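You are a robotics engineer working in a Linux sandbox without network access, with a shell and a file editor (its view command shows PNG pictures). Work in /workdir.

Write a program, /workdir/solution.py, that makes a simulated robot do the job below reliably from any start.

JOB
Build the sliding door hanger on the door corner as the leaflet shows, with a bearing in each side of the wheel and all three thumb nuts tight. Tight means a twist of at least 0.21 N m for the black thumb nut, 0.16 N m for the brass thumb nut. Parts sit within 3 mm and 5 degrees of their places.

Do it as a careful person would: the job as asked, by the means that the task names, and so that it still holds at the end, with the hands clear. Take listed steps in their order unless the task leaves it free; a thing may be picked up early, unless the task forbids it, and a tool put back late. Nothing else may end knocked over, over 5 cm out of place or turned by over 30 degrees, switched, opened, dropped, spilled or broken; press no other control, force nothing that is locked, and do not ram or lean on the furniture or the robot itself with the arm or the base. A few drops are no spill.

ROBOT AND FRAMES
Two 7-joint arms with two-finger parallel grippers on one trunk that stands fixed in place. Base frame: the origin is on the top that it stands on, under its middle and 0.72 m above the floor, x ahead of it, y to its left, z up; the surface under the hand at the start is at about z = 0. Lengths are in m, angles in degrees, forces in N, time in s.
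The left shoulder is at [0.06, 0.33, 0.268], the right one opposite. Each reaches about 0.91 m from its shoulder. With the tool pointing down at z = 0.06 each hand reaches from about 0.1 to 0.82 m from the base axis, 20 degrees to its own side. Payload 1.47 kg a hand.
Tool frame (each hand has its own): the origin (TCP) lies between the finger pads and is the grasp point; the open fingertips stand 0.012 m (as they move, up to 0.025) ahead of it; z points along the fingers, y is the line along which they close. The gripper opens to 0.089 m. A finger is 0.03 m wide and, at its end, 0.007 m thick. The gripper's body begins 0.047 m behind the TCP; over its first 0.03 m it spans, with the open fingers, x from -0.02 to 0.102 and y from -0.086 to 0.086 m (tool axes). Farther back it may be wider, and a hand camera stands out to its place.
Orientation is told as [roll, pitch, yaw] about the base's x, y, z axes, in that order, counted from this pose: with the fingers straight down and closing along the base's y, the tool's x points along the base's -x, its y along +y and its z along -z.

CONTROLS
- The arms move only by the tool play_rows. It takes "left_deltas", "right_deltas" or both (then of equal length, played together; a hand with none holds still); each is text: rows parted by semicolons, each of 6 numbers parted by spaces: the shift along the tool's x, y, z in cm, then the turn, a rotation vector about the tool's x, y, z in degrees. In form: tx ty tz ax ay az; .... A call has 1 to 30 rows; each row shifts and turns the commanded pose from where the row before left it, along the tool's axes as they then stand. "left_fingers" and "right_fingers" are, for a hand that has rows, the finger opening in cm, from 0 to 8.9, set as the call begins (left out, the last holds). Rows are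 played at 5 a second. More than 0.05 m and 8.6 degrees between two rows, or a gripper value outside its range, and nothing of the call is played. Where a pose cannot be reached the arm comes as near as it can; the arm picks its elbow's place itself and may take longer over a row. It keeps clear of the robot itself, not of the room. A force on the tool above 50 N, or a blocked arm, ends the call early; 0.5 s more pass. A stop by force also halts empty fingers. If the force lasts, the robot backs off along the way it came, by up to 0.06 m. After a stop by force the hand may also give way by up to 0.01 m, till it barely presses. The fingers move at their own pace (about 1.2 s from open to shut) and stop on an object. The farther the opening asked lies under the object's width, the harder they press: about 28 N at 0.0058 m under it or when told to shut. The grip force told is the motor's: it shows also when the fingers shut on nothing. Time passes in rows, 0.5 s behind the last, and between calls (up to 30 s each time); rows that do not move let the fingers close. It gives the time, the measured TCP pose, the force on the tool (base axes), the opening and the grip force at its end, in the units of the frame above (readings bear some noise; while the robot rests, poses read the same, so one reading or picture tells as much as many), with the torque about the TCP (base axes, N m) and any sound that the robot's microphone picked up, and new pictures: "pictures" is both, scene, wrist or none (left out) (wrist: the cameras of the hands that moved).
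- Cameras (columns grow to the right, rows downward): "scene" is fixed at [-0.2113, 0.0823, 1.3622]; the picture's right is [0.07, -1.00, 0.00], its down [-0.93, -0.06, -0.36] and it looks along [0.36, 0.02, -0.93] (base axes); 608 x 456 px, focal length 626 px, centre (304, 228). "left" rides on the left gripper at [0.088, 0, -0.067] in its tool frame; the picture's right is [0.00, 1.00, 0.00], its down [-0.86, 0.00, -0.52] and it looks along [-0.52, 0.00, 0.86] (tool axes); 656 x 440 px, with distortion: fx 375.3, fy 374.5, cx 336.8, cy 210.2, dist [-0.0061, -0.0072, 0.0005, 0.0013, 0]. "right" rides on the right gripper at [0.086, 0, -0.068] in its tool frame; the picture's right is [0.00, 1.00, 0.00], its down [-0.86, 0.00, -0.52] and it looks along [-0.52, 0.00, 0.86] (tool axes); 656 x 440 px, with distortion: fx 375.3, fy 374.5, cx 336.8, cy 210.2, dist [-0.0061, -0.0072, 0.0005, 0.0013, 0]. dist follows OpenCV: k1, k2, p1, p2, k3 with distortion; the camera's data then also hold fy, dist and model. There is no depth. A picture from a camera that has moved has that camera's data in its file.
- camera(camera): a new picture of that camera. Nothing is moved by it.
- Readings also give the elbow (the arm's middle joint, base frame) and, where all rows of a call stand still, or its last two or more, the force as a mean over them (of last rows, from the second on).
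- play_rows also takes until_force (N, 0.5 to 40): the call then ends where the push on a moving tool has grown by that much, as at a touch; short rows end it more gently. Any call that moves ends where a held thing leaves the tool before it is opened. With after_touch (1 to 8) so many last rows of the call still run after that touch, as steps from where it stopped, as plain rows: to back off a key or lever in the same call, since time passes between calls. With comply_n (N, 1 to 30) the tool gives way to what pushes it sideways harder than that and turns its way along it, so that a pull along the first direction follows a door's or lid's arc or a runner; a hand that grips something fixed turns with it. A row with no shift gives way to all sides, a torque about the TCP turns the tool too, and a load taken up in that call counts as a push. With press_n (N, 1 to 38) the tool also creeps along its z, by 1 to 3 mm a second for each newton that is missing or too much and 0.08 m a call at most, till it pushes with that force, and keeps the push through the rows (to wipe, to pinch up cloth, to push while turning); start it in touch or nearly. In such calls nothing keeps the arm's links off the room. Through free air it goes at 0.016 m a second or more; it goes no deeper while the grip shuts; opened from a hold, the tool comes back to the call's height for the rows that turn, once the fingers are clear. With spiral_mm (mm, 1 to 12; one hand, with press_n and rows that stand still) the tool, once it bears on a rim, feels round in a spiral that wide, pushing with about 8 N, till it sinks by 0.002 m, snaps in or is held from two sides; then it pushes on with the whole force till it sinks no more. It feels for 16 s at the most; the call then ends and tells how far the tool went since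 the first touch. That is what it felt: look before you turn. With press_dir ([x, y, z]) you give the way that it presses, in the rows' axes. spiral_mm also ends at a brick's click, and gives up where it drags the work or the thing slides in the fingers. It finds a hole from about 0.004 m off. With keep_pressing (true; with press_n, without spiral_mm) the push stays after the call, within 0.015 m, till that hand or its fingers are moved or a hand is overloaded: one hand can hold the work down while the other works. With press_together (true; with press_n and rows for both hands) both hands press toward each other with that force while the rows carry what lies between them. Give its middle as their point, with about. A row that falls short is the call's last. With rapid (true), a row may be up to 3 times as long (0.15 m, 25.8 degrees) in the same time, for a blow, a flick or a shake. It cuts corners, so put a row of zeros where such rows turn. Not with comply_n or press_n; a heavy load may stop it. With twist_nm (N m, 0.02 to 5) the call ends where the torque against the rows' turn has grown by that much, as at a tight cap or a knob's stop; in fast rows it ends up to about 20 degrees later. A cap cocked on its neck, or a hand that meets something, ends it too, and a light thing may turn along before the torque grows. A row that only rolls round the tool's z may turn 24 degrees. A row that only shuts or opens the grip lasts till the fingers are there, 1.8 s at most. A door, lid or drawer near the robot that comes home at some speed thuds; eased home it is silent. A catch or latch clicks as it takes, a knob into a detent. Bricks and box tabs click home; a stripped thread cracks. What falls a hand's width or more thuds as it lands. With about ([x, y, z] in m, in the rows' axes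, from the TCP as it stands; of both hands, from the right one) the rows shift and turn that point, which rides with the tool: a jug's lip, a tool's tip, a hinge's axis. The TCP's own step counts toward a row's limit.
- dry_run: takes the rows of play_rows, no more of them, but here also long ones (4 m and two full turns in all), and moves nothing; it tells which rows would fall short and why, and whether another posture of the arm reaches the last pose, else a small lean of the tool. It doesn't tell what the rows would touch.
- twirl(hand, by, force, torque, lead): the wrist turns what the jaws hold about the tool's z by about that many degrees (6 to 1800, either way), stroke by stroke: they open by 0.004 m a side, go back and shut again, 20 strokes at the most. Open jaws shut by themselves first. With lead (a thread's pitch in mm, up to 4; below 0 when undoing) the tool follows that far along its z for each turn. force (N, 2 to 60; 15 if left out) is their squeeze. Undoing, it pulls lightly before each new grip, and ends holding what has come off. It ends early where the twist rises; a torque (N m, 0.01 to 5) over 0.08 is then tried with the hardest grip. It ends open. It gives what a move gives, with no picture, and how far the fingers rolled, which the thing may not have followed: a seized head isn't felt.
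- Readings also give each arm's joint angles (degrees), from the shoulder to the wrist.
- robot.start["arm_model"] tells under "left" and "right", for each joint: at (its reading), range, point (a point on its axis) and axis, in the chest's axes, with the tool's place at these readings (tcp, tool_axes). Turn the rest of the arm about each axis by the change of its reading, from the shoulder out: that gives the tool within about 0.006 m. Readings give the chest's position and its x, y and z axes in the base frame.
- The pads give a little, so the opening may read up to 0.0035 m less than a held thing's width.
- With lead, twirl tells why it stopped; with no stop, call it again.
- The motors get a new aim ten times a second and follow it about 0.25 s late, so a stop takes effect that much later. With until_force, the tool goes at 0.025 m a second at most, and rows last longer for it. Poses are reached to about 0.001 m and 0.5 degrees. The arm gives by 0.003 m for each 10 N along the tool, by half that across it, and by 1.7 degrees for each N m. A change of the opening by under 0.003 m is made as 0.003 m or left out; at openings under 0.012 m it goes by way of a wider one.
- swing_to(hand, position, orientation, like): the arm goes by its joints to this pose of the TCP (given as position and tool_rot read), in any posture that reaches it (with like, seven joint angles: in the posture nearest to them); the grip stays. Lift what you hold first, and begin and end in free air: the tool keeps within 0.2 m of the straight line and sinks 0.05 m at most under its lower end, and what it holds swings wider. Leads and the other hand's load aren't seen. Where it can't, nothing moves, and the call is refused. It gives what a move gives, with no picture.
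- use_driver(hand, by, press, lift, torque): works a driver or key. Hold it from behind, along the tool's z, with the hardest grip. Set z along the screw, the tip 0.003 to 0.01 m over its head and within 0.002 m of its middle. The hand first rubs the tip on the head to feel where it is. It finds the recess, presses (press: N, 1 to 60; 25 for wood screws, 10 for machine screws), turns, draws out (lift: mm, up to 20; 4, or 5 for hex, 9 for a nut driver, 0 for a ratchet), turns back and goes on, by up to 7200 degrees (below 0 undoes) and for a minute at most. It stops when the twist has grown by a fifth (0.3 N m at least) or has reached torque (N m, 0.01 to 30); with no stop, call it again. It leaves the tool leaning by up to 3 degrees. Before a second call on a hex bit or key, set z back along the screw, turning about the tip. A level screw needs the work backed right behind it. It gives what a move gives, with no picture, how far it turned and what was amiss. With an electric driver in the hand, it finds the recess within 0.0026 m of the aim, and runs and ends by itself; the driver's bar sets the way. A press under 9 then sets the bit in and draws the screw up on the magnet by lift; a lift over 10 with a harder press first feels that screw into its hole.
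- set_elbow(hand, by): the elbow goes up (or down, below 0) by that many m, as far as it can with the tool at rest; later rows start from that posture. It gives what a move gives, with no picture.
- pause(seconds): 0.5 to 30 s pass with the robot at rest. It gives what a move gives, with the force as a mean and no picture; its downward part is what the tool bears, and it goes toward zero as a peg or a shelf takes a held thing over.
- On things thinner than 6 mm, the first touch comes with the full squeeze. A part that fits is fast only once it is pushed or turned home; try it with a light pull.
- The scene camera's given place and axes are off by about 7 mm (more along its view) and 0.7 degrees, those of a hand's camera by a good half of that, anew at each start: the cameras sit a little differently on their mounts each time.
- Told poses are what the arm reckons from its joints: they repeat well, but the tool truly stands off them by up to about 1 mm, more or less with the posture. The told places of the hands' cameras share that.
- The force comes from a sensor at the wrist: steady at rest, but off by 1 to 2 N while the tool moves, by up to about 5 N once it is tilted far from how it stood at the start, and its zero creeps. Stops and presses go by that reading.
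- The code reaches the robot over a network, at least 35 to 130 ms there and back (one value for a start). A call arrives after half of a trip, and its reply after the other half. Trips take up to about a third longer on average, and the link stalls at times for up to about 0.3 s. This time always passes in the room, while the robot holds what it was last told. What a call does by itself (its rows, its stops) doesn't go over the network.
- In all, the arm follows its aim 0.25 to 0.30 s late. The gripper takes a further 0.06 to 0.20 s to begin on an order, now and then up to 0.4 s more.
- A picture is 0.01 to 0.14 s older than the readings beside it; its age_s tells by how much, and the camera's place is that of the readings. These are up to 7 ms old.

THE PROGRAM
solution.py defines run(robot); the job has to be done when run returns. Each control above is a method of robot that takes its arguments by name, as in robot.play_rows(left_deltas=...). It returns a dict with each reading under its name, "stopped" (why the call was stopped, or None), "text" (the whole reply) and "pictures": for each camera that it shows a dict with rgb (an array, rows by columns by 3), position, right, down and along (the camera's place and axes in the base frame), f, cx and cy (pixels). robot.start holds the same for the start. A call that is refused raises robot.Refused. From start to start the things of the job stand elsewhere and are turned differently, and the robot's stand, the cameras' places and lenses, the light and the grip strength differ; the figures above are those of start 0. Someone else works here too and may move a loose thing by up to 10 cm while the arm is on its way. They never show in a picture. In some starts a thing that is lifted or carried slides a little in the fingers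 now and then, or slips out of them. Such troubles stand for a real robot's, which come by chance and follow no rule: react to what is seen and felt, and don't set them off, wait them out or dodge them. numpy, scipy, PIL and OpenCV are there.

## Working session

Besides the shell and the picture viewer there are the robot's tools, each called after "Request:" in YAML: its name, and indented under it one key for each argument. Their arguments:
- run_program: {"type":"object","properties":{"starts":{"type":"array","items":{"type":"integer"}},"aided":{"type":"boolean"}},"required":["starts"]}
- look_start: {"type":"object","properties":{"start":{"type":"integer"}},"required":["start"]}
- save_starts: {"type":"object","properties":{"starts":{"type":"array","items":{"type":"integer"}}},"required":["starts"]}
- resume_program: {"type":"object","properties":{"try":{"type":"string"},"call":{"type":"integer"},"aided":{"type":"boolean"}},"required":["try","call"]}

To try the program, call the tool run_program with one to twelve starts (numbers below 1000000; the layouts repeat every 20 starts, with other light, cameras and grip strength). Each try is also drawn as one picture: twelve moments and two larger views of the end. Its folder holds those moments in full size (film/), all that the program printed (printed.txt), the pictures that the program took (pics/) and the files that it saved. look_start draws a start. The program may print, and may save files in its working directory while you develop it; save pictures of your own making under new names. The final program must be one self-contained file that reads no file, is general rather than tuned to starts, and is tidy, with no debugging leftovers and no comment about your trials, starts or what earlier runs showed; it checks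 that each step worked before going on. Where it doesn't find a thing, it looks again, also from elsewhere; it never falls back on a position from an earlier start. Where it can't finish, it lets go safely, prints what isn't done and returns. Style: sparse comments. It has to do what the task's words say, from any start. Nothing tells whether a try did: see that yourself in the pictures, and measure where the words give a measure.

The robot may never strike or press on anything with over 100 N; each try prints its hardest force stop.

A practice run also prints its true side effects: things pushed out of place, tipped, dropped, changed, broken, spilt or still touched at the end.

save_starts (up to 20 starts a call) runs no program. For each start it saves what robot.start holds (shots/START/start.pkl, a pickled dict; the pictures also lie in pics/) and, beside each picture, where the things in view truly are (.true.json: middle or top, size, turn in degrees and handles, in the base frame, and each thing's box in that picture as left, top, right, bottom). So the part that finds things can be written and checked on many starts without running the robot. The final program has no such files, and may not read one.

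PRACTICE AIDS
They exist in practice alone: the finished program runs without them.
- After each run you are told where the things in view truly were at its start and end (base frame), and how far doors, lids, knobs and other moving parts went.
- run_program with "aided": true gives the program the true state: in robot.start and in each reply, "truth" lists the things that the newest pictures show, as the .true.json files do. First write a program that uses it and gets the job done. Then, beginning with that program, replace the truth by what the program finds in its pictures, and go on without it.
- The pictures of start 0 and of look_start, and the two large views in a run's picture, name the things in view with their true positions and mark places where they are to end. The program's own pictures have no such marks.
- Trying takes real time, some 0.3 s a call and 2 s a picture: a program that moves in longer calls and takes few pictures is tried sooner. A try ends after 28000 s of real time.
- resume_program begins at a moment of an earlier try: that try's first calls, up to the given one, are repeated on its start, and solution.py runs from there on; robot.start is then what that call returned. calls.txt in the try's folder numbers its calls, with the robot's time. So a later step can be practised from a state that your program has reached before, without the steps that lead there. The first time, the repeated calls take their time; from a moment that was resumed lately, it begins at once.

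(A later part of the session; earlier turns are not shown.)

```bash
cd /workdir && sed -n 1,130p src/50_job.py
```

```text
# ---- The job


@dataclass(eq=False)
class Step:
    """One part's place on the fixture: heights are those of its underside."""
    kind: Kind
    along: float
    seat: float
    bite: float  # how far above the underside the fingertips hold it
    ledge: float = 0.0  # where the fingertips come to rest
    tight: float = 0.0
    pitch_mm: float = 0.0

    @property
    def entry(self):
        return BOARD_TOP if self.kind is BOLT else POST_TOP + 0.001 * (self.along < POSTS[1])

    @property
    def yaws(self):
        return range(0, 360, {BOLT: 60, STRAP: 360}.get(self.kind, 15))

    def accepts(self, held):
        """Whether the part can be mounted as it sits in the fingers."""
        centred = abs(held.pose.at[0]) < 0.003 or not self.tight
        return centred and held.pose.axes[2, 2] < 0 and held.pose.tilt < (26 if self.kind is STRAP else 7)

    def pose(self, fixture, underside, yaw=0.0):
        return fixture @ level(0, self.along, underside + self.kind.height / 2, yaw)


STEPS = (Step(BOLT, 0.0, POCKET_FLOOR, 0.030),
         Step(BEARING, 0.0, 0.0195, 0.002),
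         Step(WHEEL, 0.0, 0.0205, 0.004),
         Step(BEARING, 0.0, 0.035, 0.003, ledge=WHEEL_TOP),
         Step(SPACER, 0.0, 0.043, 0.002),
         Step(STRAP, 0.0975, DOOR_TOP, 0.001),
         Step(BRASS_WASHER, 0.0, 0.058, -0.0025, ledge=0.058),
         *(Step(BLACK_WASHER, y, 0.058, -0.0025, ledge=0.058) for y in POSTS[1:]),
         *(Step(BLACK_NUT, y, 0.061, 0.004, tight=0.21, pitch_mm=1.25) for y in POSTS[1:]),
         Step(BRASS_NUT, 0.0, 0.061, 0.004, tight=0.16, pitch_mm=1.5))

# Stations to look from: x, y toward the arm's own side, and the wrist turns taken there.
ROUND = (45, 135, 225, 315)
SURVEY = ((0.32, 0.42, ROUND), (0.34, 0.11, ROUND[::-1]), (0.47, 0.08, (180,)), (0.23, 0.13, (150, 230)))
WIDE_SURVEY = tuple((x, y, (60, 180, 300)) for x, y in ((0.22, 0.58), (0.48, 0.52), (0.50, 0.28), (0.28, 0.28),
                                                        (0.46, 0.04), (0.22, 0.04)))
SLACKS = ((0.014, 0), (0.007, 10), (0.004, 20))  # how much wider than a part the fingers come down, and at what cost
LOOKOUT, LOW_TRAVEL, TRIES = 0.30, 0.105, 24

# Offsets at which a part is tried on its post; the camera is least sure along the tool's x.
PECKS = sorted(((0.0007 * (i + j % 2 / 2), 0.0006 * j, 0.0) for i in range(-6, 6) for j in range(-3, 4)),
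               key=lambda offset: np.hypot(offset[0], 1.8 * offset[1]))[:54]


class Unfinished(Exception):
    """The job cannot go on."""


class Job:
    def __init__(self, robot):
        readings = dict(robot.start)
        self.arms = [Arm(robot, side, readings) for side in SHOULDER]
        self.arm = self.fixture = self.leaflet = self.wood = self.held = self.last_place = None
        self.loose, self.missed, self.tried, self.bumps, self.done, self.undone = [], [], [], [], [], []
        self.at_post, self.searches_left = False, 6

    @property
    def to_fit(self):
        return [step.kind for step in STEPS[len(self.done):]]

    def terrain(self, without=None):
        built = [Part(step.kind, step.pose(self.fixture, step.seat), 1.0) for step in self.done]
        return Terrain(self.fixture, self.leaflet, self.wood, built + [p for p in self.loose if p is not without],
                       self.bumps)

    def body(self, opening):
        """The points of the hand, and of what it holds, that must stay clear of things."""
        points = hand_points(opening, opening)
        return points if self.held is None else np.vstack([points, self.held.pose(self.held.kind.edges[:, :3])])

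    def route(self, target, opening):
        """The lowest way across that clears everything."""
        arm, terrain, body = self.arm, self.terrain(), self.body(opening)
        for height in np.arange(LOW_TRAVEL, LOOKOUT + 0.03, 0.02):
            start, end = (arm.eased(pose.shifted(UP * max(0, height - pose.at[2]))) for pose in (arm.pose, target))
            across = arm.arc(start, end)
            swept = [pose for a, b in zip([start] + across, across) for pose in arm.line(a, b, 0.012)]
            if terrain.headroom(np.vstack([pose(body) for pose in swept]), 0.008) > 0.012:
                break
        return arm.line(arm.pose, start) + across + arm.line(end, target, 0.02)

    def travel(self, target, opening=None):
        self.arm.follow(self.route(target, self.arm.opening if opening is None else opening), opening)

    def park(self):
        """Take the arm aside, into its plain posture."""
        arm = self.arm
        arm.play(self.route(arm.parking, arm.opening) if self.wood is not None else arm.arc(arm.pose, arm.parking))
        arm.swing(arm.parking)

    def engage(self, arm):
        """Park the other arm, so that this one has the table to itself."""
        if self.arm not in (arm, None):
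            self.park()
        self.arm = arm

    # -- Looking

    def look_round(self, at, wrists):
        arm, views = self.arm, []
        first = hand_pose(at, wrists[0] + bearing_of(np.array(at) - SHOULDER[arm.side]))
        if self.wood is None:
            arm.rise(min(at[2], LOOKOUT))
            arm.follow(arm.arc(arm.pose, first))
        else:
            self.travel(first, 0.089)
        for wrist in wrists:
            if views:
                arm.roll_to(wrist)
            views.append(arm.look())
        return views

    def tour(self, stations):
        views = []
        for arm in sorted(self.arms, key=lambda arm: arm is not self.arm):
            self.engage(arm)
            for x, y, wrists in stations:
                views += self.look_round((x, arm.sign * y, LOOKOUT), wrists)
        return views
```

```bash
cd /workdir && sed -n 130,420p src/50_job.py
```

```text
        return views

    def survey(self):
        """Find the fixture, the leaflet and the parts, and calibrate both cameras on the fixture."""
        for arm in self.arms[::-1]:
            arm.swing(arm.from_polar(0.29, arm.sign * 23, 0.32, 0, 0, 90))
        views = self.tour(SURVEY)
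        for arm in self.arms:
            arm.learn_mount()
            learn_cast([view for view in views if view.eye is arm.eye])
        if not self.calibrate(views, find_fixture(views)):
            for arm in self.arms:
                arm.fixture, arm.eye.error, arm.eye.zoom = None, level(0, 0, 0), 1.0
            views += self.tour(WIDE_SURVEY)
            if not self.calibrate(views, find_fixture(views)):
                raise Unfinished("the door corner was not found")
        self.leaflet = find_leaflet(views, self.fixture)[0]
        self.take_stock(views)
        for arm in sorted(self.arms, key=lambda arm: arm is not self.arm):
            self.engage(arm)
            views += self.look_round(self.fixture([0, 0.07, 0.16]), (300, 220, 140, 60))
        self.calibrate(views, self.fixture)
        DEV.survey(self, views)  #D

    def calibrate(self, views, guess):
        """Fit each camera to the fixture; tells whether both see it, and in the same place."""
        supports = []
        for arm in self.arms:
            own = [view for view in views if view.eye is arm.eye]
            arm.fixture = calibrate(own, guess)
            supports.append(support(own, FIXTURE_EDGES, arm.fixture)[0])
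        right, left = (arm.fixture for arm in self.arms)
        self.fixture = level(*(right.at + left.at) / 2, (right.yaw + left.yaw) / 2)
        return min(supports) > 0.33 and max(supports) > 0.45 and np.linalg.norm(right.at - left.at) < 0.008

    def is_loose(self, part):
        """False for what is already on the fixture, for its own screws and studs, and for the robot's plinths."""
        spot = self.fixture.inverse()(part.pose.at)
        taken = {step.along for step in self.done} | set(POSTS[1:])
        return (within(spot, BENCH) and all(np.hypot(*(spot[:2] - screw)) > 0.008 for screw in SCREWS)
                and all(np.hypot(spot[0], spot[1] - y) > 0.01 for y in taken)
                and all(np.hypot(*(part.pose.at[:2] - at)) > PLINTH_RADIUS + 0.003 for at in PLINTHS))

    def take_stock(self, views, near=None, tipped_kind=None):
        """Bring the list of loose parts up to date, near one place or all over the table."""
        for view in views:
            view.mask_fingers(0.003)
            view.mask(leaflet_corners(self.leaflet))
        table = Map() if near is None else Map(near[0] - 0.24, near[0] + 0.24, near[1] - 0.24, near[1] + 0.24)
        found = list(filter(self.is_loose, find_parts(views, table, self.fixture, self.to_fit, tipped_kind)))
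        older = [replace(part, score=part.score * (0.9 if np.linalg.norm(part.pose.at - near) < 0.15 else 1.0))
                 for part in self.loose if near is not None]
        self.loose = surest(found + older)
        table = Map()
        spots = np.dstack([table.xy, np.zeros(table.xy.shape[:2])])
        wood = table.blend(views, "wood", TRAY_TOP) > 0.6
        if near is not None:
            seen = (table.blend(views, "any", TRAY_TOP) > 0.9) & (np.linalg.norm(table.xy - near[:2], axis=2) < 0.15)
            wood = np.where(seen, wood, self.wood)
        self.wood = wood & ~within(self.fixture.inverse()(spots), BOARD, 0.03)
        for part in found:
            self.wood &= ~(part.covers(spots, 0.012) & (part.floor < 0.005 and part.kind.colour in ("brass", "red")))
            if part.kind is STRAP and abs(part.floor - REST_TOP) < 0.004:
                self.wood |= part.covers(spots, -0.012)  # the strap hides the bar of its rest
        DEV.stock(self, found, views, near, tipped_kind)  #D

    def clear_of_leaflet(self, place):
        return np.array([min(place[0], self.fixture.at[0] + 0.18), place[1], 0.0])

    def look_near(self, place):
        arm = min(self.arms, key=lambda arm: np.linalg.norm(place - SHOULDER[arm.side]) - 0.2 * (arm is self.arm))
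        self.engage(arm)
        reach, azimuth = arm.polar(hand_pose(self.clear_of_leaflet(place), 0))[:2]
        station = arm.from_polar(np.clip(reach, 0.22, 0.56), np.clip(azimuth, -70, 70), 0.25, 0, 0, 180)
        return self.look_round(station.at, (80, 180, 280))

    def look_slantwise(self, place):
        """Views from all sides, which also show a part that stands on its edge."""
        arm, terrain, views, place = self.arm, self.terrain(), [], self.clear_of_leaflet(place)
        for wrist in range(315, 44, -45):
            pose = hand_pose(place + UP * 0.16, bearing_of(place - SHOULDER[arm.side]) + wrist) @ level(0.07, 0, 0)
            if (arm.may_reach(pose) and terrain.leeway(pose(self.body(0.089))) >= 0.016
                    and arm.reaches(self.route(pose, 0.089))):
                self.travel(pose, 0.089)
                views.append(arm.look())
        return views

    def known(self, kind, least=CLEAR):
        """The loose parts of this kind, the surest first, but for those that twice proved not to be there."""
        def refuted(part):
            return sum(other.kind is kind and other.covers(part.pose.at, 0.0)
                       and abs(other.pose.axes[:, 2] @ part.pose.axes[:, 2]) > 0.99 for other in self.missed) > 1
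        parts = [part for part in self.loose if part.kind is kind and part.score > least and not refuted(part)]
        return sorted(parts, key=lambda part: -part.score)

    def inspect(self, place, kind):
        """Look over a place, and harder if a part of this kind is still missing."""
        views = self.look_near(place)
        self.take_stock(views, place)
        if len(self.known(kind)) < self.to_fit.count(kind):
            self.take_stock(views + self.look_slantwise(place), place, kind)

    def strays(self):
        """Parts yet to be fitted that have fallen onto the fixture."""
        parts = [part for kind in self.to_fit for part in self.known(kind, SURE)]
        return [part for part in parts if within(self.fixture.inverse()(part.pose.at), BOARD)]

    def locate(self, kind):
        """The part to take next: a stray, or else the likeliest of this kind, for which the search widens."""
        place, self.last_place = self.last_place, None
        if place is not None:
            self.inspect(place, kind)
        for stations in (None, SURVEY, WIDE_SURVEY):
            if stations and self.searches_left and not self.known(kind):
                self.searches_left -= 1
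                self.take_stock(self.tour(stations), tipped_kind=kind)
            for part in self.known(kind, DOUBTFUL)[:3]:
                if not self.known(kind):
                    self.inspect(part.pose.at, kind)
        if not self.known(kind, DOUBTFUL):
            raise Unfinished(f"no {kind.name} was found")
        return (self.strays() + self.known(kind, DOUBTFUL))[0]

    def confirm(self, part):
        """Check from close by that the part is there, and where exactly."""
        view = self.arm.look()
        seen = sight(view, part)
        DEV.fit("confirm", view, seen, part)  #D
        lying_bolt = part.kind is BOLT and part.pose.tilt > 20  # its highlights mislead a single view
        if seen.score < (0.27 if lying_bolt else 0.42):
            self.loose.remove(part)
            self.missed.append(part)
            self.last_place = part.pose.at
            raise Setback("it is not where it was seen")
        if lying_bolt:
            return
        believed, part.pose = part.pose, seen.pose
        if believed.axes[:, 2] @ seen.pose.axes[:, 2] < 0:
            raise Setback("it lies the other way up")

    # -- Picking up and setting down

    def grasps(self, part, step):
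        """Cost, arm and grasp for each grasp that fits; roomy, upright and untried ones cost least."""
        kind, terrain, width = part.kind, self.terrain(part), 2 * part.kind.radius
        tilt_mended = 96 if part.pose.axes[2, 2] < -0.3 else 50
        for grasp in square_grasps(part):
            pose = grasp_pose(part, grasp, step.bite)
            arms = [arm for arm in self.arms if arm.may_reach(pose)]
            if not arms:
                continue
            rooms = [(0.06 / min(0.008, leeway) + extra, width + slack) for slack, extra in SLACKS
                     if (leeway := terrain.leeway(pose(hand_points(width + slack, width))))]
            if not rooms:
                continue
            cost, grasp.opening = min(rooms)
            line_of_sight = np.linspace(pose([0.087, 0, -0.1]), part.pose.at + UP * 0.004, 12)[:-1]
            cost += 30 * (terrain.headroom(line_of_sight, 0.004) < 0) + 400000 * grasp.shift ** 2 + abs(grasp.lean)
            grip = Part(kind, pose.inverse() @ part.pose, 1.0)
            tilt_left = righting(kind, grip.pose.axes[:, 2])[1]
            cost += tilt_left / 2 + 60 * (tilt_left > tilt_mended)
            for arm in arms:
                direct = step.accepts(grip) and any(
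                    arm.may_reach(step.pose(self.fixture, step.entry, yaw) @ grip.pose.inverse()) for yaw in step.yaws)
                repeats = sum(other is arm and pose.is_near(tried) for other, tried in self.tried)
                yield cost + self.strain(arm, pose) + 80 * (not direct) + 30 * repeats, arm, grasp

    def choose_grasp(self, part, step):
        options, misses = list(self.grasps(part, step)), dict.fromkeys(self.arms, 0)
        while options and sum(misses.values()) < 80:
            option = min(options, key=lambda option: option[0] + 20 * (misses[option[1]] // 5))
            options.remove(option)
            _, arm, grasp = option
            self.engage(arm)
            pose = grasp_pose(part, grasp, step.bite)
            above = pose @ level(0, 0, -0.09)
            if arm.reaches(self.route(above, grasp.opening) + arm.line(above, pose) + arm.lift(pose, part)[::3]):
                DEV.log("grasp", part.kind.name, part.pose.at, arm.side, grasp.yaw, grasp.lean, grasp.shift, grasp.opening, "cost", _, list(misses.values()))  #D
                self.tried.append((arm, pose))
                return grasp
            misses[arm] += 1
        if part.score < CLEAR or not self.drag_clear(part):
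            part.score *= 0.85
            self.park()
        raise Setback("no hand could grip it where it lay")

    def drag_clear(self, part):
        """Press on a part that is hemmed in and slide it into the open; tells whether a hand could get at it."""
        terrain, fingers, top = self.terrain(part), hand_points(0.0, 0.0), 2 * part.pose.at[2] - part.floor
        slide, options = terrain.way_out(part), []

        def leeway(pose):
            return min(terrain.leeway(pose.shifted(share * slide)(fingers)) for share in np.linspace(0, 1, 5))
        for yaw, shift in product(range(0, 360, 10), (0.0, -0.007, 0.007)):
            pose = hand_pose(np.r_[part.pose.at[:2], top + tip_length(0.0)], yaw) @ level(shift, 0, 0)
            if room := leeway(pose):
                cost = 3000 * abs(shift) + 5000 * abs(pose.axes[:, 0] @ slide) + 0.06 / room
                options += [(cost + self.strain(arm, pose), arm, pose) for arm in self.arms if arm.may_reach(pose)]
        for _, arm, pose in sorted(options, key=lambda option: option[0])[:8]:
            self.engage(arm)
            above = pose.shifted(UP * 0.008)
            if arm.reaches(self.route(above, 0.0) + [pose.shifted(slide)]):
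                self.last_place = part.pose.at
                self.travel(above, 0.0)
                self.loose.remove(part)
                if arm.feel(pose.shifted(UP * (part.floor - top)), 3) and leeway(arm.pose.shifted(UP * 0.002)):
                    self.last_place = part.pose.at + arm.slide(slide)
                return True
        return False

    def strain(self, arm, pose):
        reach, *_, wrist = arm.polar(pose)
        crowding = max(0, 0.26 - arm.from_other_shoulder(pose)) + 2 * max(0, 0.17 - arm.wrist_distance(pose))
        return 12 * ((wrist - 180) / 150) ** 2 + 100 * max(0, reach - 0.5) + 600 * crowding + 4 * (arm is not self.arm)

    def pick(self, part, step):
        kind, grasp = part.kind, self.choose_grasp(part, step)
        bite = fitting_bite(part, grasp.lean, step.bite)
        arm, first_yaw, top = self.arm, part.pose.yaw, 2 * (part.pose.at[2] - part.floor) - bite

        def aim(back):
            follow = wrap(part.pose.yaw - first_yaw) if kind is STRAP else 0.0
            return grasp_pose(part, replace(grasp, yaw=grasp.yaw + follow), bite) @ level(0, 0, -back)
        self.travel(aim(0.09), grasp.opening)
        self.confirm(part)
        arm.move(aim(top + 0.025))
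        self.confirm(part)
        arm.move(aim(top + 0.006), 0.004)
        self.last_place = part.pose.at
        self.loose.remove(part)
        on_floor, free_torque = abs(bite) < 0.0005, arm.read("torque")
        if arm.feel(arm.steer(aim(-0.003 * on_floor), [0, 0, 0.022]), 4, 0.001 if on_floor else 0.0015):
            if arm.pose.at[2] > aim(0).at[2] + 0.003:
                side = -np.sign((arm.read("torque") - free_torque) @ arm.pose.axes[:, 0])
                DEV.log("met", (arm.read("torque") - free_torque) @ arm.pose.axes, side)  #D
                self.bumps.append(arm.pose([0, side * (arm.opening / 2 + 0.007), tip_length(arm.opening)]))
                raise Setback("the fingers met something on their way down")
            arm.move(arm.pose.shifted(UP * (0.0006 if on_floor else 0.0015)))
        arm.set_fingers(2 * kind.radius - 0.008)
        if not arm.holds(kind):
            raise Setback("the fingers did not close on it")
        self.held = Part(kind, squared(kind, arm.pose.inverse() @ part.pose), part.score)
        surplus = self.known(kind, 0.0)[self.to_fit.count(kind) - 1:]
        self.loose = [other for other in self.loose if other not in surplus]
        arm.follow(arm.lift(arm.pose, part))
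        self.check_grip()

    def check_grip(self):
        """Measure how the part now sits between the fingers."""
        arm, kind = self.arm, self.held.kind
        if not arm.holds(kind):
            raise Setback("it slipped from the fingers")
        view = arm.look()
        view.fixture = None
        seen = in_hand(view, self.held)
        DEV.fit("held", view, Part(kind, view.tool @ seen.pose, seen.score), Part(kind, view.tool @ self.held.pose, 0))  #D
        self.held = seen

    @property
    def underside(self):
        return (self.arm.pose @ self.held.pose).at[2] - self.held.kind.height / 2

    def release(self):
        arm = self.arm
        arm.set_fingers(arm.opening + 0.010)
        self.held = None
        arm.follow(arm.line(arm.pose, arm.pose @ level(0, 0, -0.075), 0.015))

    def resting_poses(self, lean, terrain):
        """Poses in which the leaning hand lowers what it holds onto a free spot, the handiest first."""
        arm, body, open_hand = self.arm, self.body(self.arm.opening), hand_points(0.05, 0.05)
        spots = [spot for spot in terrain.free_spots(0.05)
                 if 0.26 < arm.polar(hand_pose(spot, 0))[0] < 0.48 and arm.from_other_shoulder(level(*spot)) > 0.26]
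        spots.sort(key=lambda spot: np.linalg.norm(spot - arm.pose.at))
        poses = []
        for yaw in range(0, 360, 20):
            hand = hand_pose((0, 0, 0), yaw, lean)
            offset = np.r_[hand(self.held.pose.at)[:2], hand(body)[:, 2].min()]
            poses += [hand.shifted(spot - offset) for spot in spots[:160:2]]
        poses = [pose for pose in poses if arm.may_reach(pose) and arm.may_reach(pose @ level(0, 0, -0.14))]

        def cost(pose):
            """A part that stays tipped is taken again from its top, which should point outward and into the open."""
            rest = replace(self.held, pose=pose @ self.held.pose)
            top = rest.pose.axes[:, 2]
            again = grasp_pose(rest, Grasp(bearing_of(top) + 180, -34), 0.0)
            cramped = rest.pose.tilt > 50 and terrain.headroom(again(open_hand), 0.03) < 0
            outward = (turn("z", arm.polar(pose)[1])[:, 0] @ top) * (lean < 45)
            return self.strain(arm, pose) + 30 * np.linalg.norm(pose.at - arm.pose.at) + 40 * cramped - 20 * outward
        return sorted(poses, key=cost)
```

```bash
cd /workdir && sed -n 420,760p src/50_job.py
```

```text
    def set_down(self):
        """Stand the held part on a free spot, or let it tip flat there, so that it can be taken squarely."""
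        arm, kind, terrain = self.arm, self.held.kind, self.terrain()
        lean, tilt_left = righting(kind, self.held.pose.axes[:, 2])
        body = self.body(arm.opening + 0.01)
        for pose in self.resting_poses(lean, terrain):
            above, way_back = pose.shifted(UP * 0.012), arm.line(pose, pose @ level(0, 0, -0.1))
            if (terrain.leeway(pose.shifted(UP * 0.003)(body)) >= 0.016
                    and arm.reaches(self.route(above, arm.opening) + [pose] + way_back)):
                break
        else:
            raise Unfinished(f"there is no free spot for the {kind.name}")
        self.travel(above)
        arm.feel(pose.shifted(UP * -0.008), 3)
        rest = arm.pose @ self.held.pose
        self.release()
        self.last_place = rest.at
        if tilt_left < 5 and kind is not STRAP:
            self.last_place = None
            self.loose.append(Part(kind, level(*rest.at[:2], kind.height / 2, rest.yaw), 1.0))

    # -- Building

    def mounting_yaw(self, step):
        """The part's turn at its place that suits the hand best."""
        arm, terrain, options = self.arm, self.terrain(), []
        hand = hand_points(arm.opening + 0.01, arm.opening)
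        for yaw in step.yaws:
            pose = step.pose(arm.fixture, step.entry, yaw) @ self.held.pose.inverse()
            if arm.may_reach(pose) and terrain.leeway(pose(hand[hand[:, 2] < -0.03])):
                options.append((abs(wrap(pose.yaw - arm.fixture.yaw - 180)) / 15 + self.strain(arm, pose), yaw))
        if not options:
            raise Setback("the hand cannot bring it to its place this way round")
        return min(options)[1]

    def mount(self, step):
        """Bring the held part onto its post, or into its pocket, and down to its seat."""
        arm, yaw, aside = self.arm, self.mounting_yaw(step), np.zeros(3)

        def aim(underside, fine=True):
            target = step.pose(arm.fixture, underside, yaw).shifted(aside) @ self.held.pose.inverse()
            return arm.steer(target, self.held.pose([0, 0, -step.kind.height / 2])) if fine else target

        def is_in():
            return self.underside < step.entry - (0.002 if step.tight else 0.003)
        self.travel(aim(step.entry + 0.015, fine=False))
        free_force, self.at_post = arm.read("force"), True
        for number, peck in enumerate(PECKS[:5] if step.kind is BOLT else PECKS):
            if number % 9 == 0:
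                arm.rise(aim(step.entry + 0.013).at[2])
                self.check_grip()
                if not step.accepts(self.held):
                    raise Setback("it has turned in the fingers")
            arm.rise(aim(step.entry + 0.003).at[2])
            aside = arm.last_miss + turn("z", arm.pose.yaw) @ peck
            arm.move(aim(step.entry + 0.003), 0.001)
            for force in (3, 5):
                if not is_in():
                    arm.feel(aim(step.entry - 0.007), force, 0.0008)
                    DEV.log("entry", step.kind.name, number, "under", self.underside - step.entry, "off", (arm.pose.at - aim(0).at)[:2])  #D
            if not is_in() and (step.kind is BOLT or number % 18 == 17):
                self.feel_for_hole(8, 3, free_force)
                DEV.log("spiral", step.kind.name, "under", self.underside - step.entry, "off", (arm.pose.at - aim(0).at)[:2])  #D
            if is_in():
                break
        else:
            raise Setback("it does not go in")
        self.last_place = step.pose(arm.fixture, 0).at
        found = aside + (arm.pose.at - aim(step.entry).at) * [1, 1, 0]
        if step.tight:
            self.tighten(step)
        else:
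            self.lower(step, aim, free_force)
        DEV.log("found", step.kind.name, number, found, "last", arm.last_miss)  #D
        if number > 0 and step.kind not in (BOLT, STRAP):
            arm.last_miss = np.clip((arm.last_miss + found) / 2, -0.0015, 0.0015)
        self.release()

    def feel_for_hole(self, force, width_mm, free_force):
        arm = self.arm
        stopped = arm.play([arm.pose] * 2, press_n=force, spiral_mm=width_mm, press_dir=list(-arm.pose.axes[2]))
        if stopped and "left the tool" in stopped:
            raise Setback(stopped)
        arm.ease(free_force)

    def lower(self, step, aim, free_force):
        arm = self.arm

        def goal():
            fingertips = arm.pose.at[2] - tip_length(arm.opening)
            return max(step.seat, step.ledge - (fingertips - self.underside))

        def is_down():
            return self.underside < goal() + 0.0018
        if self.underside > goal() + 0.014:
            arm.feel(aim(goal() + 0.01), 5, 0.003)
        for force in (4, 7, 10, 14):
            if self.underside > goal() + 0.0008:
                arm.feel(aim(goal() - 0.001 - 0.0004 * force), force)
            DEV.log("lower", step.kind.name, "short", self.underside - goal(), "off", (arm.pose.at - aim(0).at)[:2])  #D
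            if force > 4 and not is_down():
                self.check_grip()
            if force > 4 and not is_down():
                self.feel_for_hole(force + 2, 1.5, free_force)
            if is_down():
                return arm.ease(free_force)
        raise Setback("it sticks above its seat")

    def over_post(self, step, fingertips, yaw):
        post = min(POSTS, key=lambda along: abs(along - step.along))
        return hand_pose(self.arm.fixture([0, post, fingertips + tip_length(2 * step.kind.radius)]), yaw)

    def tighten(self, step):
        """Run the nut down in short bouts, setting the hand back on it between them, until it proves tight."""
        arm, self.held, reserve = self.arm, None, 0.10
        for bout in range(1, 10):
            stopped = arm.command("twirl", hand=arm.side, by=800, lead=step.pitch_mm, torque=0.08)
            DEV.log("twirl", step.kind.name, "off", arm.pose.at - self.over_post(step, step.seat + step.bite, 0).at, stopped)  #D
            if stopped and "twist" not in stopped:
                raise Setback(stopped)
            if stopped:
                arm.roll_to(230)
            to_go = 0 if stopped else max(0.0, 0.007 - 0.0022 * step.pitch_mm * bout)
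            arm.move(self.over_post(step, step.seat + step.bite + to_go, arm.pose.yaw), 0.001)
            if stopped and self.withstands(step.kind, step.tight + reserve):
                return
            reserve = max(0.025, reserve - 0.025 * bool(stopped))
        raise Setback("it does not get tight")

    def withstands(self, kind, torque):
        """Turn the nut on with the hardest grip; tells whether the twist rose to this torque.

        The jaws shut within the same call, so that the twist is counted from nought.
        """
        arm, opening = self.arm, self.arm.opening
        stopped = arm.play([arm.pose @ level(0, 0, 0, 2.5 * max(0, row - 4)) for row in range(30)], 0, twist_nm=torque)
        on_nut = arm.holds(kind)
        DEV.log("twist", kind.name, torque, on_nut, arm.polar(arm.pose)[5], stopped)  #D
        arm.set_fingers(opening)
        return bool(on_nut and stopped and "torque" in stopped)

    def mend(self, step):
        """Press down a part that was left short of its seat, or go on tightening a nut."""
        arm, kind, self.at_post = self.arm, step.kind, False
        if kind is BOLT:
            return
        opening, height = (2 * kind.radius + 0.014, step.bite + 0.003) if step.tight else (0.014, kind.height - 0.001)
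        self.travel(self.over_post(step, POST_TOP + 0.045, 180), opening)
        goal, free_force = self.over_post(step, step.seat + height, 180), arm.read("force")
        for force in (5, 7, 9, 11):
            if arm.pose.at[2] > goal.at[2] + 0.003 and arm.feel(goal, force, 0.002) and force == 7:
                self.feel_for_hole(force, 3, free_force)
        if step.tight:
            arm.set_fingers(2 * kind.radius - 0.008)
            if not arm.holds(kind):
                raise Setback("it is not on its post")
            self.tighten(step)
        self.release()

    def shows(self, view, step):
        expected = step.pose(self.arm.fixture, step.seat)
        seen = on_post(view, step.kind, expected)
        DEV.fit("seated", view, seen, Part(step.kind, expected, 0))  #D
        return abs(seen.pose.at[2] - expected.at[2]) < 0.005 and seen.score > (0.3 if step.seat > DOOR_TOP else 0.42)

    def is_seated(self, step):
        """Look whether the part sits at its place, from other sides too if need be, and whether the axle stands."""
        arm, axle_stands = self.arm, step not in STEPS[1:5]
        for side in (None, 180, 240, 130):
            if side:
                self.travel(hand_pose(arm.fixture([0, step.along, 0.135]), side), 0.06)
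            view = arm.look()
            axle_stands = (axle_stands or stands_upright(view, STEPS[0].pose(arm.fixture, POCKET_FLOOR))
                           or self.shows(view, self.done[-1]))
            if axle_stands and self.shows(view, step):
                return True
        if not axle_stands:
            self.done, self.undone, self.last_place = [], self.done, self.fixture.at
            raise Setback("the axle bolt has been knocked over")
        return False

    def back_off(self):
        """Lift clear after a setback, and put down whatever is still held."""
        arm = self.arm
        if self.held is not None and not arm.holds(self.held.kind):
            self.last_place, self.held = arm.pose.at * [1, 1, 0], None
            self.at_post = np.linalg.norm(self.last_place - self.fixture([0, STEPS[len(self.done)].along, 0])) < 0.05
        if self.held is None and arm.read("finger_force") > 8 and arm.opening > 0.003:
            arm.set_fingers(arm.opening + 0.012)
        with suppress(Setback):
            arm.rise(0.135)
        if self.held is not None:
            self.set_down()
            self.at_post = False
        if arm.is_contorted:
            self.park()

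    def attempt(self, step):
        """One try at a step; a part that cannot go on as it is held is set down by the next try."""
        self.back_off()
        if self.at_post:
            self.mend(step)
        else:
            part = self.locate(step.kind)
            self.pick(part, next(later for later in STEPS[len(self.done):] if later.kind is part.kind))
            if part.kind is not step.kind or not step.accepts(self.held):
                return
            self.mount(step)
        if not self.is_seated(step):
            raise Setback("it is not seen at its place")
        self.done.append(step)
        self.loose = [part for part in self.loose if part.kind in self.to_fit]
        self.last_place, self.tried, self.at_post = None, [], len(self.done) < len(self.undone)
        DEV.done(self, step)  #D

    def assemble(self):
        tries = dict.fromkeys(STEPS, 0)
        while len(self.done) < len(STEPS):
            step = STEPS[len(self.done)]
            tries[step] += 1
            if tries[step] > TRIES:
                raise Unfinished(f"the {step.kind.name} could not be fitted")
            try:
                self.attempt(step)
            except Setback as setback:
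                print(f"{step.kind.name}: {setback}")
                DEV.log("SETBACK", step.kind.name, setback)  #D

    def withdraw(self):
        """Leave both hands empty and clear of the work."""
        try:
            if self.wood is not None:
                self.back_off()
                self.travel(self.arm.parking, 0.089)
        except (Setback, Unfinished) as trouble:
            print(f"The hand could not be parked: {trouble}")

    def build(self):
        try:
            self.survey()
            self.assemble()
            print("The hanger is built and its three thumb nuts are tight.")
        except (Setback, Unfinished) as trouble:
            print(f"Stopped: {trouble}. Not fitted: {', '.join(kind.name for kind in self.to_fit)}.")
        self.withdraw()


def run(robot):
    robot = DEV.wrap(robot)  #D
    Job(robot).build()
```

```bash
cd /workdir && nproc && ls runs | tail -5 && ls runs/*043* | head -30 && for d in runs/*043*/*/; do f=$(ls -tr $d/pics 2>/dev/null | head -1); echo $d $(stat -c %y $d/pics/$f | cut -c12-19) $(stat -c %y $d/printed.txt | cut -c12-19) $(wc -l < $d/calls.txt); done; cat tmp/ver.py
```

```text
2
043_start329
043_start330
043_start331
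045_start327
045_start329
runs/043_start320:
calls.txt
film
film.png
pics
printed.txt
solution.py

runs/043_start321:
calls.txt
film
film.png
pics
printed.txt
solution.py

runs/043_start322:
calls.txt
film
film.png
pics
printed.txt
solution.py

runs/043_start323:
calls.txt
film
film.png
pics
printed.txt
runs/043_start320/film/
runs/043_start320/pics/
runs/043_start321/film/
runs/043_start321/pics/
runs/043_start322/film/
runs/043_start322/pics/
runs/043_start323/film/
runs/043_start323/pics/
runs/043_start324/film/
runs/043_start324/pics/
runs/043_start325/film/
runs/043_start325/pics/
runs/043_start326/film/
runs/043_start326/pics/
runs/043_start327/film/
runs/043_start327/pics/
runs/043_start328/film/
runs/043_start328/pics/
runs/043_start329/film/
runs/043_start329/pics/
runs/043_start330/film/
runs/043_start330/pics/
runs/043_start331/film/
runs/043_start331/pics/
import sys,glob,json,os,cv2,numpy as np
AX={320:(.4,.025),321:(.4,-.075),322:(.3,.025),323:(.4,-.075),324:(.4,-.075),325:(.4,-.175),326:(.35,-.125),327:(.4,.025),328:(.4,-.075),329:(.35,-.125),330:(.35,-.225),331:(.35,-.075)}
rows=[]
for s,ax in AX.items():
    d='runs/043_start%d/pics'%s; G=[]; last=None
    for f in sorted(glob.glob(d+'/*.json'),key=lambda f:int(os.path.basename(f).split('_')[0])):
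        if 'scene' in f or 'true' in f: continue
        m=json.load(open(f)); R=np.array([m['right'],m['down'],m['along']]).T; c=np.array(m['position'])
        tx=-0.86*R[:,1]-0.52*R[:,2]; tz=-0.52*R[:,1]+0.86*R[:,2]; t=c-0.087*tx+0.0675*tz
        k=[i for i,y in enumerate((0,.115,.195)) if np.hypot(t[0]-ax[0],t[1]-ax[1]-y)<0.016 and 0.1<t[2]<0.2]
        k=k[0] if k else None
        if k is not None:
            if k==last: G.pop()
            G.append((f,m,R,c,k))
        last=k
    ims=[]
    for f,m,R,c,k in G:
        p=np.array([ax[0],ax[1]+(0,.115,.195)[k],0.045 if len(ims)<5 else 0.062]); q=R.T@(p-c); u=np.array([m['f']*q[0]/q[2]+m['cx'],m['fy']*q[1]/q[2]+m['cy']])
        z=128/(0.075*375/np.linalg.norm(p-c)); im=cv2.warpAffine(cv2.imread(f[:-4]+'png'),np.array([[z,0,64-z*u[0]],[0,z,64-z*u[1]]]),(128,128),flags=cv2.INTER_AREA)
        im=((im/255)**0.7*255).astype(np.uint8); cv2.putText(im,'%d:%s'%(s,os.path.basename(f)[:-10]),(2,12),0,0.4,(0,0,255),1); ims.append(im)
    print(s,len(ims)); ims=(ims+[0*ims[0]]*15)[:15]; rows.append(np.hstack(ims))
cv2.imwrite('tmp/a.png',np.vstack(rows))stat: cannot statx 'runs/043_start320/film//pics/': No such file or directory
stat: cannot statx 'runs/043_start320/film//printed.txt': No such file or directory
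bash: runs/043_start320/film//calls.txt: No such file or directory
stat: cannot statx 'runs/043_start320/pics//pics/': No such file or directory
stat: cannot statx 'runs/043_start320/pics//printed.txt': No such file or directory
bash: runs/043_start320/pics//calls.txt: No such file or directory
stat: cannot statx 'runs/043_start321/film//pics/': No such file or directory
stat: cannot statx 'runs/043_start321/film//printed.txt': No such file or directory
bash: runs/043_start321/film//calls.txt: No such file or directory
stat: cannot statx 'runs/043_start321/pics//pics/': No such file or directory
stat: cannot statx 'runs/043_start321/pics//printed.txt': No such file or directory
bash: runs/043_start321/pics//calls.txt: No such file or directory
stat: cannot statx 'runs/043_start322/film//pics/': No such file or directory
stat: cannot statx 'runs/043_start322/film//printed.txt': No such file or directory
bash: runs/043_start322/film//calls.txt: No such file or directory
stat: cannot statx 'runs/043_start322/pics//pics/': No such file or directory
stat: cannot statx 'runs/043_start322/pics//printed.txt': No such file or directory
bash: runs/043_start322/pics//calls.txt: No such file or directory
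stat: cannot statx 'runs/043_start323/film//pics/': No such file or directory
stat: cannot statx 'runs/043_start323/film//printed.txt': No such file or directory
bash: runs/043_start323/film//calls.txt: No such file or directory
stat: cannot statx 'runs/043_start323/pics//pics/': No such file or directory
stat: cannot statx 'runs/043_start323/pics//printed.txt': No such file or directory
bash: runs/043_start323/pics//calls.txt: No such file or directory
stat: cannot statx 'runs/043_start324/film//pics/': No such file or directory
stat: cannot statx 'runs/043_start324/film//printed.txt': No such file or directory
bash: runs/043_start324/film//calls.txt: No such file or directory
stat: cannot statx 'runs/043_start324/pics//pics/': No such file or directory
stat: cannot statx 'runs/043_start324/pics//printed.txt': No such file or directory
bash: runs/043_start324/pics//calls.txt: No such file or directory
stat: cannot statx 'runs/043_start325/film//pics/': No such file or directory
stat: cannot statx 'runs/043_start325/film//printed.txt': No such file or directory
bash: runs/043_start325/film//calls.txt: No such file or directory
stat: cannot statx 'runs/043_start325/pics//pics/': No such file or directory
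stat: cannot statx 'runs/043_start325/pics//printed.txt': No such file or directory
bash: runs/043_start325/pics//calls.txt: No such file or directory
stat: cannot statx 'runs/043_start326/film//pics/': No such file or directory
stat: cannot statx 'runs/043_start326/film//printed.txt': No such file or directory
bash: runs/043_start326/film//calls.txt: No such file or directory
stat: cannot statx 'runs/043_start326/pics//pics/': No such file or directory
stat: cannot statx 'runs/043_start326/pics//printed.txt': No such file or directory
bash: runs/043_start326/pics//calls.txt: No such file or directory
stat: cannot statx 'runs/043_start327/film//pics/': No such file or directory
stat: cannot statx 'runs/043_start327/film//printed.txt': No such file or directory
bash: runs/043_start327/film//calls.txt: No such file or directory
stat: cannot statx 'runs/043_start327/pics//pics/': No such file or directory
stat: cannot statx 'runs/043_start327/pics//printed.txt': No such file or directory
bash: runs/043_start327/pics//calls.txt: No such file or directory
stat: cannot statx 'runs/043_start328/film//pics/': No such file or directory
stat: cannot statx 'runs/043_start328/film//printed.txt': No such file or directory
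bash: runs/043_start328/film//calls.txt: No such file or directory
stat: cannot statx 'runs/043_start328/pics//pics/': No such file or directory
stat: cannot statx 'runs/043_start328/pics//printed.txt': No such file or directory
bash: runs/043_start328/pics//calls.txt: No such file or directory
stat: cannot statx 'runs/043_start329/film//pics/': No such file or directory
stat: cannot statx 'runs/043_start329/film//printed.txt': No such file or directory
bash: runs/043_start329/film//calls.txt: No such file or directory
stat: cannot statx 'runs/043_start329/pics//pics/': No such file or directory
stat: cannot statx 'runs/043_start329/pics//printed.txt': No such file or directory
bash: runs/043_start329/pics//calls.txt: No such file or directory
stat: cannot statx 'runs/043_start330/film//pics/': No such file or directory
stat: cannot statx 'runs/043_start330/film//printed.txt': No such file or directory
bash: runs/043_start330/film//calls.txt: No such file or directory
stat: cannot statx 'runs/043_start330/pics//pics/': No such file or directory
stat: cannot statx 'runs/043_start330/pics//printed.txt': No such file or directory
bash: runs/043_start330/pics//calls.txt: No such file or directory
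stat: cannot statx 'runs/043_start331/film//pics/': No such file or directory
stat: cannot statx 'runs/043_start331/film//printed.txt': No such file or directory
bash: runs/043_start331/film//calls.txt: No such file or directory
stat: cannot statx 'runs/043_start331/pics//pics/': No such file or directory
stat: cannot statx 'runs/043_start331/pics//printed.txt': No such file or directory
bash: runs/043_start331/pics//calls.txt: No such file or directory
```

```bash
cd /workdir && for d in runs/043_* runs/045_* runs/044_*; do echo $d $(stat -c %y $d/solution.py | cut -c12-19) $(stat -c %y $d/printed.txt | cut -c12-19) $(stat -c %y $d/film.png | cut -c12-19) $(wc -l < $d/calls.txt) $(ls $d/pics/*.png | wc -l); done 2>/dev/null; grep -n "AX" tmp/k3.py | head -3
```

```text
runs/043_start320 01:08:05 01:50:22 00:00:00 363 103
runs/043_start321 01:08:05 01:48:44 00:00:00 354 103
runs/043_start322 01:10:05 01:51:05 00:00:00 437 126
runs/043_start323 01:08:05 01:49:18 00:00:00 400 101
runs/043_start324 01:09:03 01:46:44 00:00:00 349 98
runs/043_start325 01:10:11 01:48:46 00:00:00 340 95
runs/043_start326 01:08:59 01:49:02 00:00:00 375 104
runs/043_start327 01:10:09 02:23:12 00:00:00 1024 168
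runs/043_start328 01:09:00 01:46:50 00:00:00 353 101
runs/043_start329 01:08:06 02:01:49 00:00:00 663 112
runs/043_start330 01:08:58 01:46:54 00:00:00 354 103
runs/043_start331 01:09:55 01:47:58 00:00:00 339 98
runs/045_start327 02:34:52 02:34:52 00:00:00 841 206
runs/045_start329 02:34:51 02:34:51 00:00:00 576 116
runs/044_* 0
4:AX={0:(.4,.025),1:(.4,-.075),2:(.3,.025),3:(.4,-.075),4:(.4,-.075),5:(.4,-.175),6:(.35,-.125),7:(.4,.025),8:(.4,-.075),9:(.35,-.125),10:(.35,-.225),11:(.35,-.075),12:(.3,-.025),13:(.35,-.125),14:(.3,-.125),15:(.35,-.125),16:(.3,-.125),17:(.4,-.175),18:(.35,-.225),19:(.4,-.075)}
17:        f=calibrate(vs[:-4],level(*AX[s%20],0)); [v.mask_fingers(0.003) for v in vs]; f=calibrate(vs,f); e=vs[0].eye
19:        print(s,h[0],(f.at[:2]-AX[s%20])*1e3,round(f.yaw,2),'eye',e.error.at*1e3,round((e.zoom-1)*1e3,1),'sup %.2f'%sup,'finger x %.2f y %.2f'%((m[0]+m[3])/2-0.9,(m[4]-m[1]+m[5]-m[2])/4))
```

```bash
cd /workdir && grep -H "spiral.*washer" runs/0[34]*/printed.txt | cut -c1-170 | tail -40; echo; grep -h "entry.*washer" runs/045_start327/printed.txt | cut -c1-120 | tail -42; tail -1 runs/043_start327/calls.txt | cut -c1-100; tail -1 runs/043_start320/calls.txt | cut -c1-100
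```

```text
1024 2240.9 s play_rows
363 1107.5 s play_rows
```

```bash
cd /workdir && head -c 600 runs/045_start327/printed.txt; ls runs/045_start327 runs/045_start329; grep -rl "spiral" runs/04*/ --include=*.txt | head -20
```

```text
runs/045_start327:
calls.txt
f0072.pkl
f0074.pkl
f0079.pkl
f0088.pkl
f0090.pkl
f0095.pkl
f0097.pkl
f0129.pkl
f0132.pkl
f0134.pkl
f0139.pkl
f0141.pkl
f0148.pkl
f0152.pkl
f0154.pkl
f0159.pkl
f0161.pkl
f0168.pkl
f0172.pkl
f0174.pkl
f0179.pkl
f0181.pkl
f0189.pkl
f0192.pkl
f0194.pkl
f0199.pkl
f0258.pkl
f0260.pkl
f0266.pkl
f0283.pkl
f0285.pkl
f0290.pkl
f0292.pkl
f0299.pkl
f0304.pkl
f0306.pkl
f0311.pkl
f0313.pkl
f0350.pkl
f0390.pkl
f0427.pkl
f0466.pkl
f0503.pkl
f0513.pkl
f0520.pkl
f0577.pkl
f0579.pkl
f0584.pkl
f0586.pkl
f0623.pkl
f0664.pkl
f0675.pkl
f0677.pkl
f0679.pkl
f0681.pkl
film
film.png
k0050.pkl
k0207.pkl
k0228.pkl
k0234.pkl
k0255.pkl
k0280.pkl
k0566.pkl
k0574.pkl
k0687.pkl
k0708.pkl
k0754.pkl
k0840.pkl
log.txt
pics
printed.txt
solution.py
state00.pkl
state01.pkl
state02.pkl
state03.pkl
state04.pkl
state05.pkl
state06.pkl
v0006.pkl
v0008.pkl
v0010.pkl
v0012.pkl
v0014.pkl
v0016.pkl
v0018.pkl
v0020.pkl
v0022.pkl
v0024.pkl
v0026.pkl
v0030.pkl
v0032.pkl
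v0034.pkl
v0036.pkl
v0038.pkl
v0040.pkl
v0042.pkl
v0044.pkl
v0046.pkl
v0048.pkl
v0050.pkl
v0052.pkl
v0054.pkl
v0056.pkl
v0058.pkl
v0063.pkl
v0065.pkl
v0067.pkl
v0069.pkl
v0072.pkl
v0074.pkl
v0079.pkl
v0088.pkl
v0090.pkl
v0095.pkl
v0097.pkl
v0129.pkl
v0132.pkl
v0134.pkl
v0139.pkl
v0141.pkl
v0148.pkl
v0152.pkl
v0154.pkl
v0159.pkl
v0161.pkl
v0168.pkl
v0172.pkl
v0174.pkl
v0179.pkl
v0181.pkl
v0189.pkl
v0192.pkl
v0194.pkl
v0199.pkl
v0203.pkl
v0205.pkl
v0207.pkl
v0210.pkl
v0213.pkl
v0216.pkl
v0219.pkl
v0222.pkl
v0225.pkl
v0228.pkl
v0230.pkl
v0232.pkl
v0234.pkl
v0237.pkl
v0240.pkl
v0243.pkl
v0246.pkl
v0249.pkl
v0252.pkl
v0255.pkl
v0258.pkl
v0260.pkl
v0266.pkl
v0276.pkl
v0278.pkl
v0280.pkl
v0283.pkl
v0285.pkl
v0290.pkl
v0292.pkl
v0299.pkl
v0304.pkl
v0306.pkl
v0311.pkl
v0313.pkl
v0350.pkl
v0390.pkl
v0427.pkl
v0466.pkl
v0503.pkl
v0513.pkl
v0520.pkl
v0522.pkl
v0524.pkl
v0526.pkl
v0528.pkl
v0530.pkl
v0532.pkl
v0534.pkl
v0536.pkl
v0538.pkl
v0540.pkl
v0542.pkl
v0546.pkl
v0548.pkl
v0550.pkl
v0552.pkl
v0554.pkl
v0556.pkl
v0558.pkl
v0560.pkl
v0562.pkl
v0564.pkl
v0566.pkl
v0570.pkl
v0572.pkl
v0574.pkl
v0577.pkl
v0579.pkl
v0584.pkl
v0586.pkl
v0623.pkl
v0664.pkl
v0675.pkl
v0677.pkl
v0679.pkl
v0681.pkl
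v0683.pkl
v0685.pkl
v0687.pkl
v0690.pkl
v0693.pkl
v0696.pkl
v0699.pkl
v0702.pkl
v0705.pkl
v0708.pkl
v0710.pkl
v0712.pkl
v0714.pkl
v0716.pkl
v0718.pkl
v0720.pkl
v0722.pkl
v0724.pkl
v0726.pkl
v0728.pkl
v0730.pkl
v0734.pkl
v0736.pkl
v0738.pkl
v0740.pkl
v0742.pkl
v0744.pkl
v0746.pkl
v0748.pkl
v0750.pkl
v0752.pkl
v0754.pkl
v0757.pkl
v0759.pkl
v0761.pkl
v0764.pkl
v0766.pkl
v0768.pkl
v0771.pkl
v0773.pkl
v0775.pkl
v0778.pkl
v0780.pkl
v0782.pkl
v0785.pkl
v0787.pkl
v0789.pkl
v0792.pkl
v0794.pkl
v0796.pkl
v0801.pkl
v0803.pkl
v0805.pkl
v0808.pkl
v0810.pkl
v0812.pkl
v0815.pkl
v0817.pkl
v0819.pkl
v0822.pkl
v0824.pkl
v0826.pkl
v0829.pkl
v0831.pkl
v0833.pkl
v0836.pkl
v0838.pkl
v0840.pkl

runs/045_start329:
calls.txt
f0071.pkl
f0073.pkl
f0078.pkl
f0087.pkl
f0089.pkl
f0094.pkl
f0096.pkl
f0102.pkl
f0105.pkl
f0107.pkl
f0117.pkl
f0119.pkl
f0124.pkl
f0126.pkl
f0133.pkl
f0137.pkl
f0139.pkl
f0144.pkl
f0146.pkl
f0153.pkl
f0157.pkl
f0159.pkl
f0164.pkl
f0166.pkl
f0173.pkl
f0176.pkl
f0178.pkl
f0183.pkl
f0185.pkl
f0194.pkl
f0197.pkl
f0199.pkl
f0204.pkl
f0206.pkl
f0213.pkl
f0218.pkl
f0220.pkl
f0225.pkl
f0227.pkl
f0264.pkl
f0294.pkl
f0297.pkl
f0299.pkl
f0304.pkl
f0306.pkl
f0343.pkl
f0382.pkl
f0386.pkl
f0389.pkl
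f0391.pkl
f0396.pkl
f0398.pkl
f0413.pkl
f0416.pkl
f0418.pkl
f0432.pkl
f0434.pkl
f0439.pkl
f0441.pkl
f0463.pkl
f0489.pkl
f0491.pkl
f0503.pkl
f0505.pkl
f0511.pkl
f0520.pkl
f0522.pkl
f0527.pkl
f0529.pkl
f0549.pkl
f0552.pkl
f0554.pkl
f0559.pkl
f0561.pkl
f0575.pkl
film
film.png
k0050.pkl
k0114.pkl
k0486.pkl
log.txt
pics
printed.txt
solution.py
state00.pkl
state01.pkl
state02.pkl
state03.pkl
state04.pkl
state05.pkl
state06.pkl
state07.pkl
state08.pkl
state09.pkl
state10.pkl
state11.pkl
state12.pkl
v0006.pkl
v0008.pkl
v0010.pkl
v0012.pkl
v0014.pkl
v0016.pkl
v0018.pkl
v0020.pkl
v0022.pkl
v0024.pkl
v0026.pkl
v0030.pkl
v0032.pkl
v0034.pkl
v0036.pkl
v0038.pkl
v0040.pkl
v0042.pkl
v0044.pkl
v0046.pkl
v0048.pkl
v0050.pkl
v0052.pkl
v0054.pkl
v0056.pkl
v0058.pkl
v0062.pkl
v0064.pkl
v0066.pkl
v0068.pkl
v0071.pkl
v0073.pkl
v0078.pkl
v0087.pkl
v0089.pkl
v0094.pkl
v0096.pkl
v0102.pkl
v0105.pkl
v0107.pkl
v0110.pkl
v0112.pkl
v0114.pkl
v0117.pkl
v0119.pkl
v0124.pkl
v0126.pkl
v0133.pkl
v0137.pkl
v0139.pkl
v0144.pkl
v0146.pkl
v0153.pkl
v0157.pkl
v0159.pkl
v0164.pkl
v0166.pkl
v0173.pkl
v0176.pkl
v0178.pkl
v0183.pkl
v0185.pkl
v0194.pkl
v0197.pkl
v0199.pkl
v0204.pkl
v0206.pkl
v0213.pkl
v0218.pkl
v0220.pkl
v0225.pkl
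v0227.pkl
v0264.pkl
v0294.pkl
v0297.pkl
v0299.pkl
v0304.pkl
v0306.pkl
v0343.pkl
v0382.pkl
v0386.pkl
v0389.pkl
v0391.pkl
v0396.pkl
v0398.pkl
v0413.pkl
v0416.pkl
v0418.pkl
v0432.pkl
v0434.pkl
v0439.pkl
v0441.pkl
v0463.pkl
v0482.pkl
v0484.pkl
v0486.pkl
v0489.pkl
v0491.pkl
v0503.pkl
v0505.pkl
v0511.pkl
v0520.pkl
v0522.pkl
v0527.pkl
v0529.pkl
v0549.pkl
v0552.pkl
v0554.pkl
v0559.pkl
v0561.pkl
v0575.pkl
runs/040_start260/log.txt
runs/040_start262/log.txt
runs/040_start263/log.txt
runs/040_start264/log.txt
runs/040_start266/log.txt
runs/040_start267/log.txt
runs/040_start269/log.txt
runs/040_start270/log.txt
runs/042_start272/log.txt
runs/042_start273/log.txt
runs/042_start278/log.txt
runs/042_start289/log.txt
runs/042_start309/log.txt
runs/045_start327/log.txt
runs/045_start329/log.txt
```

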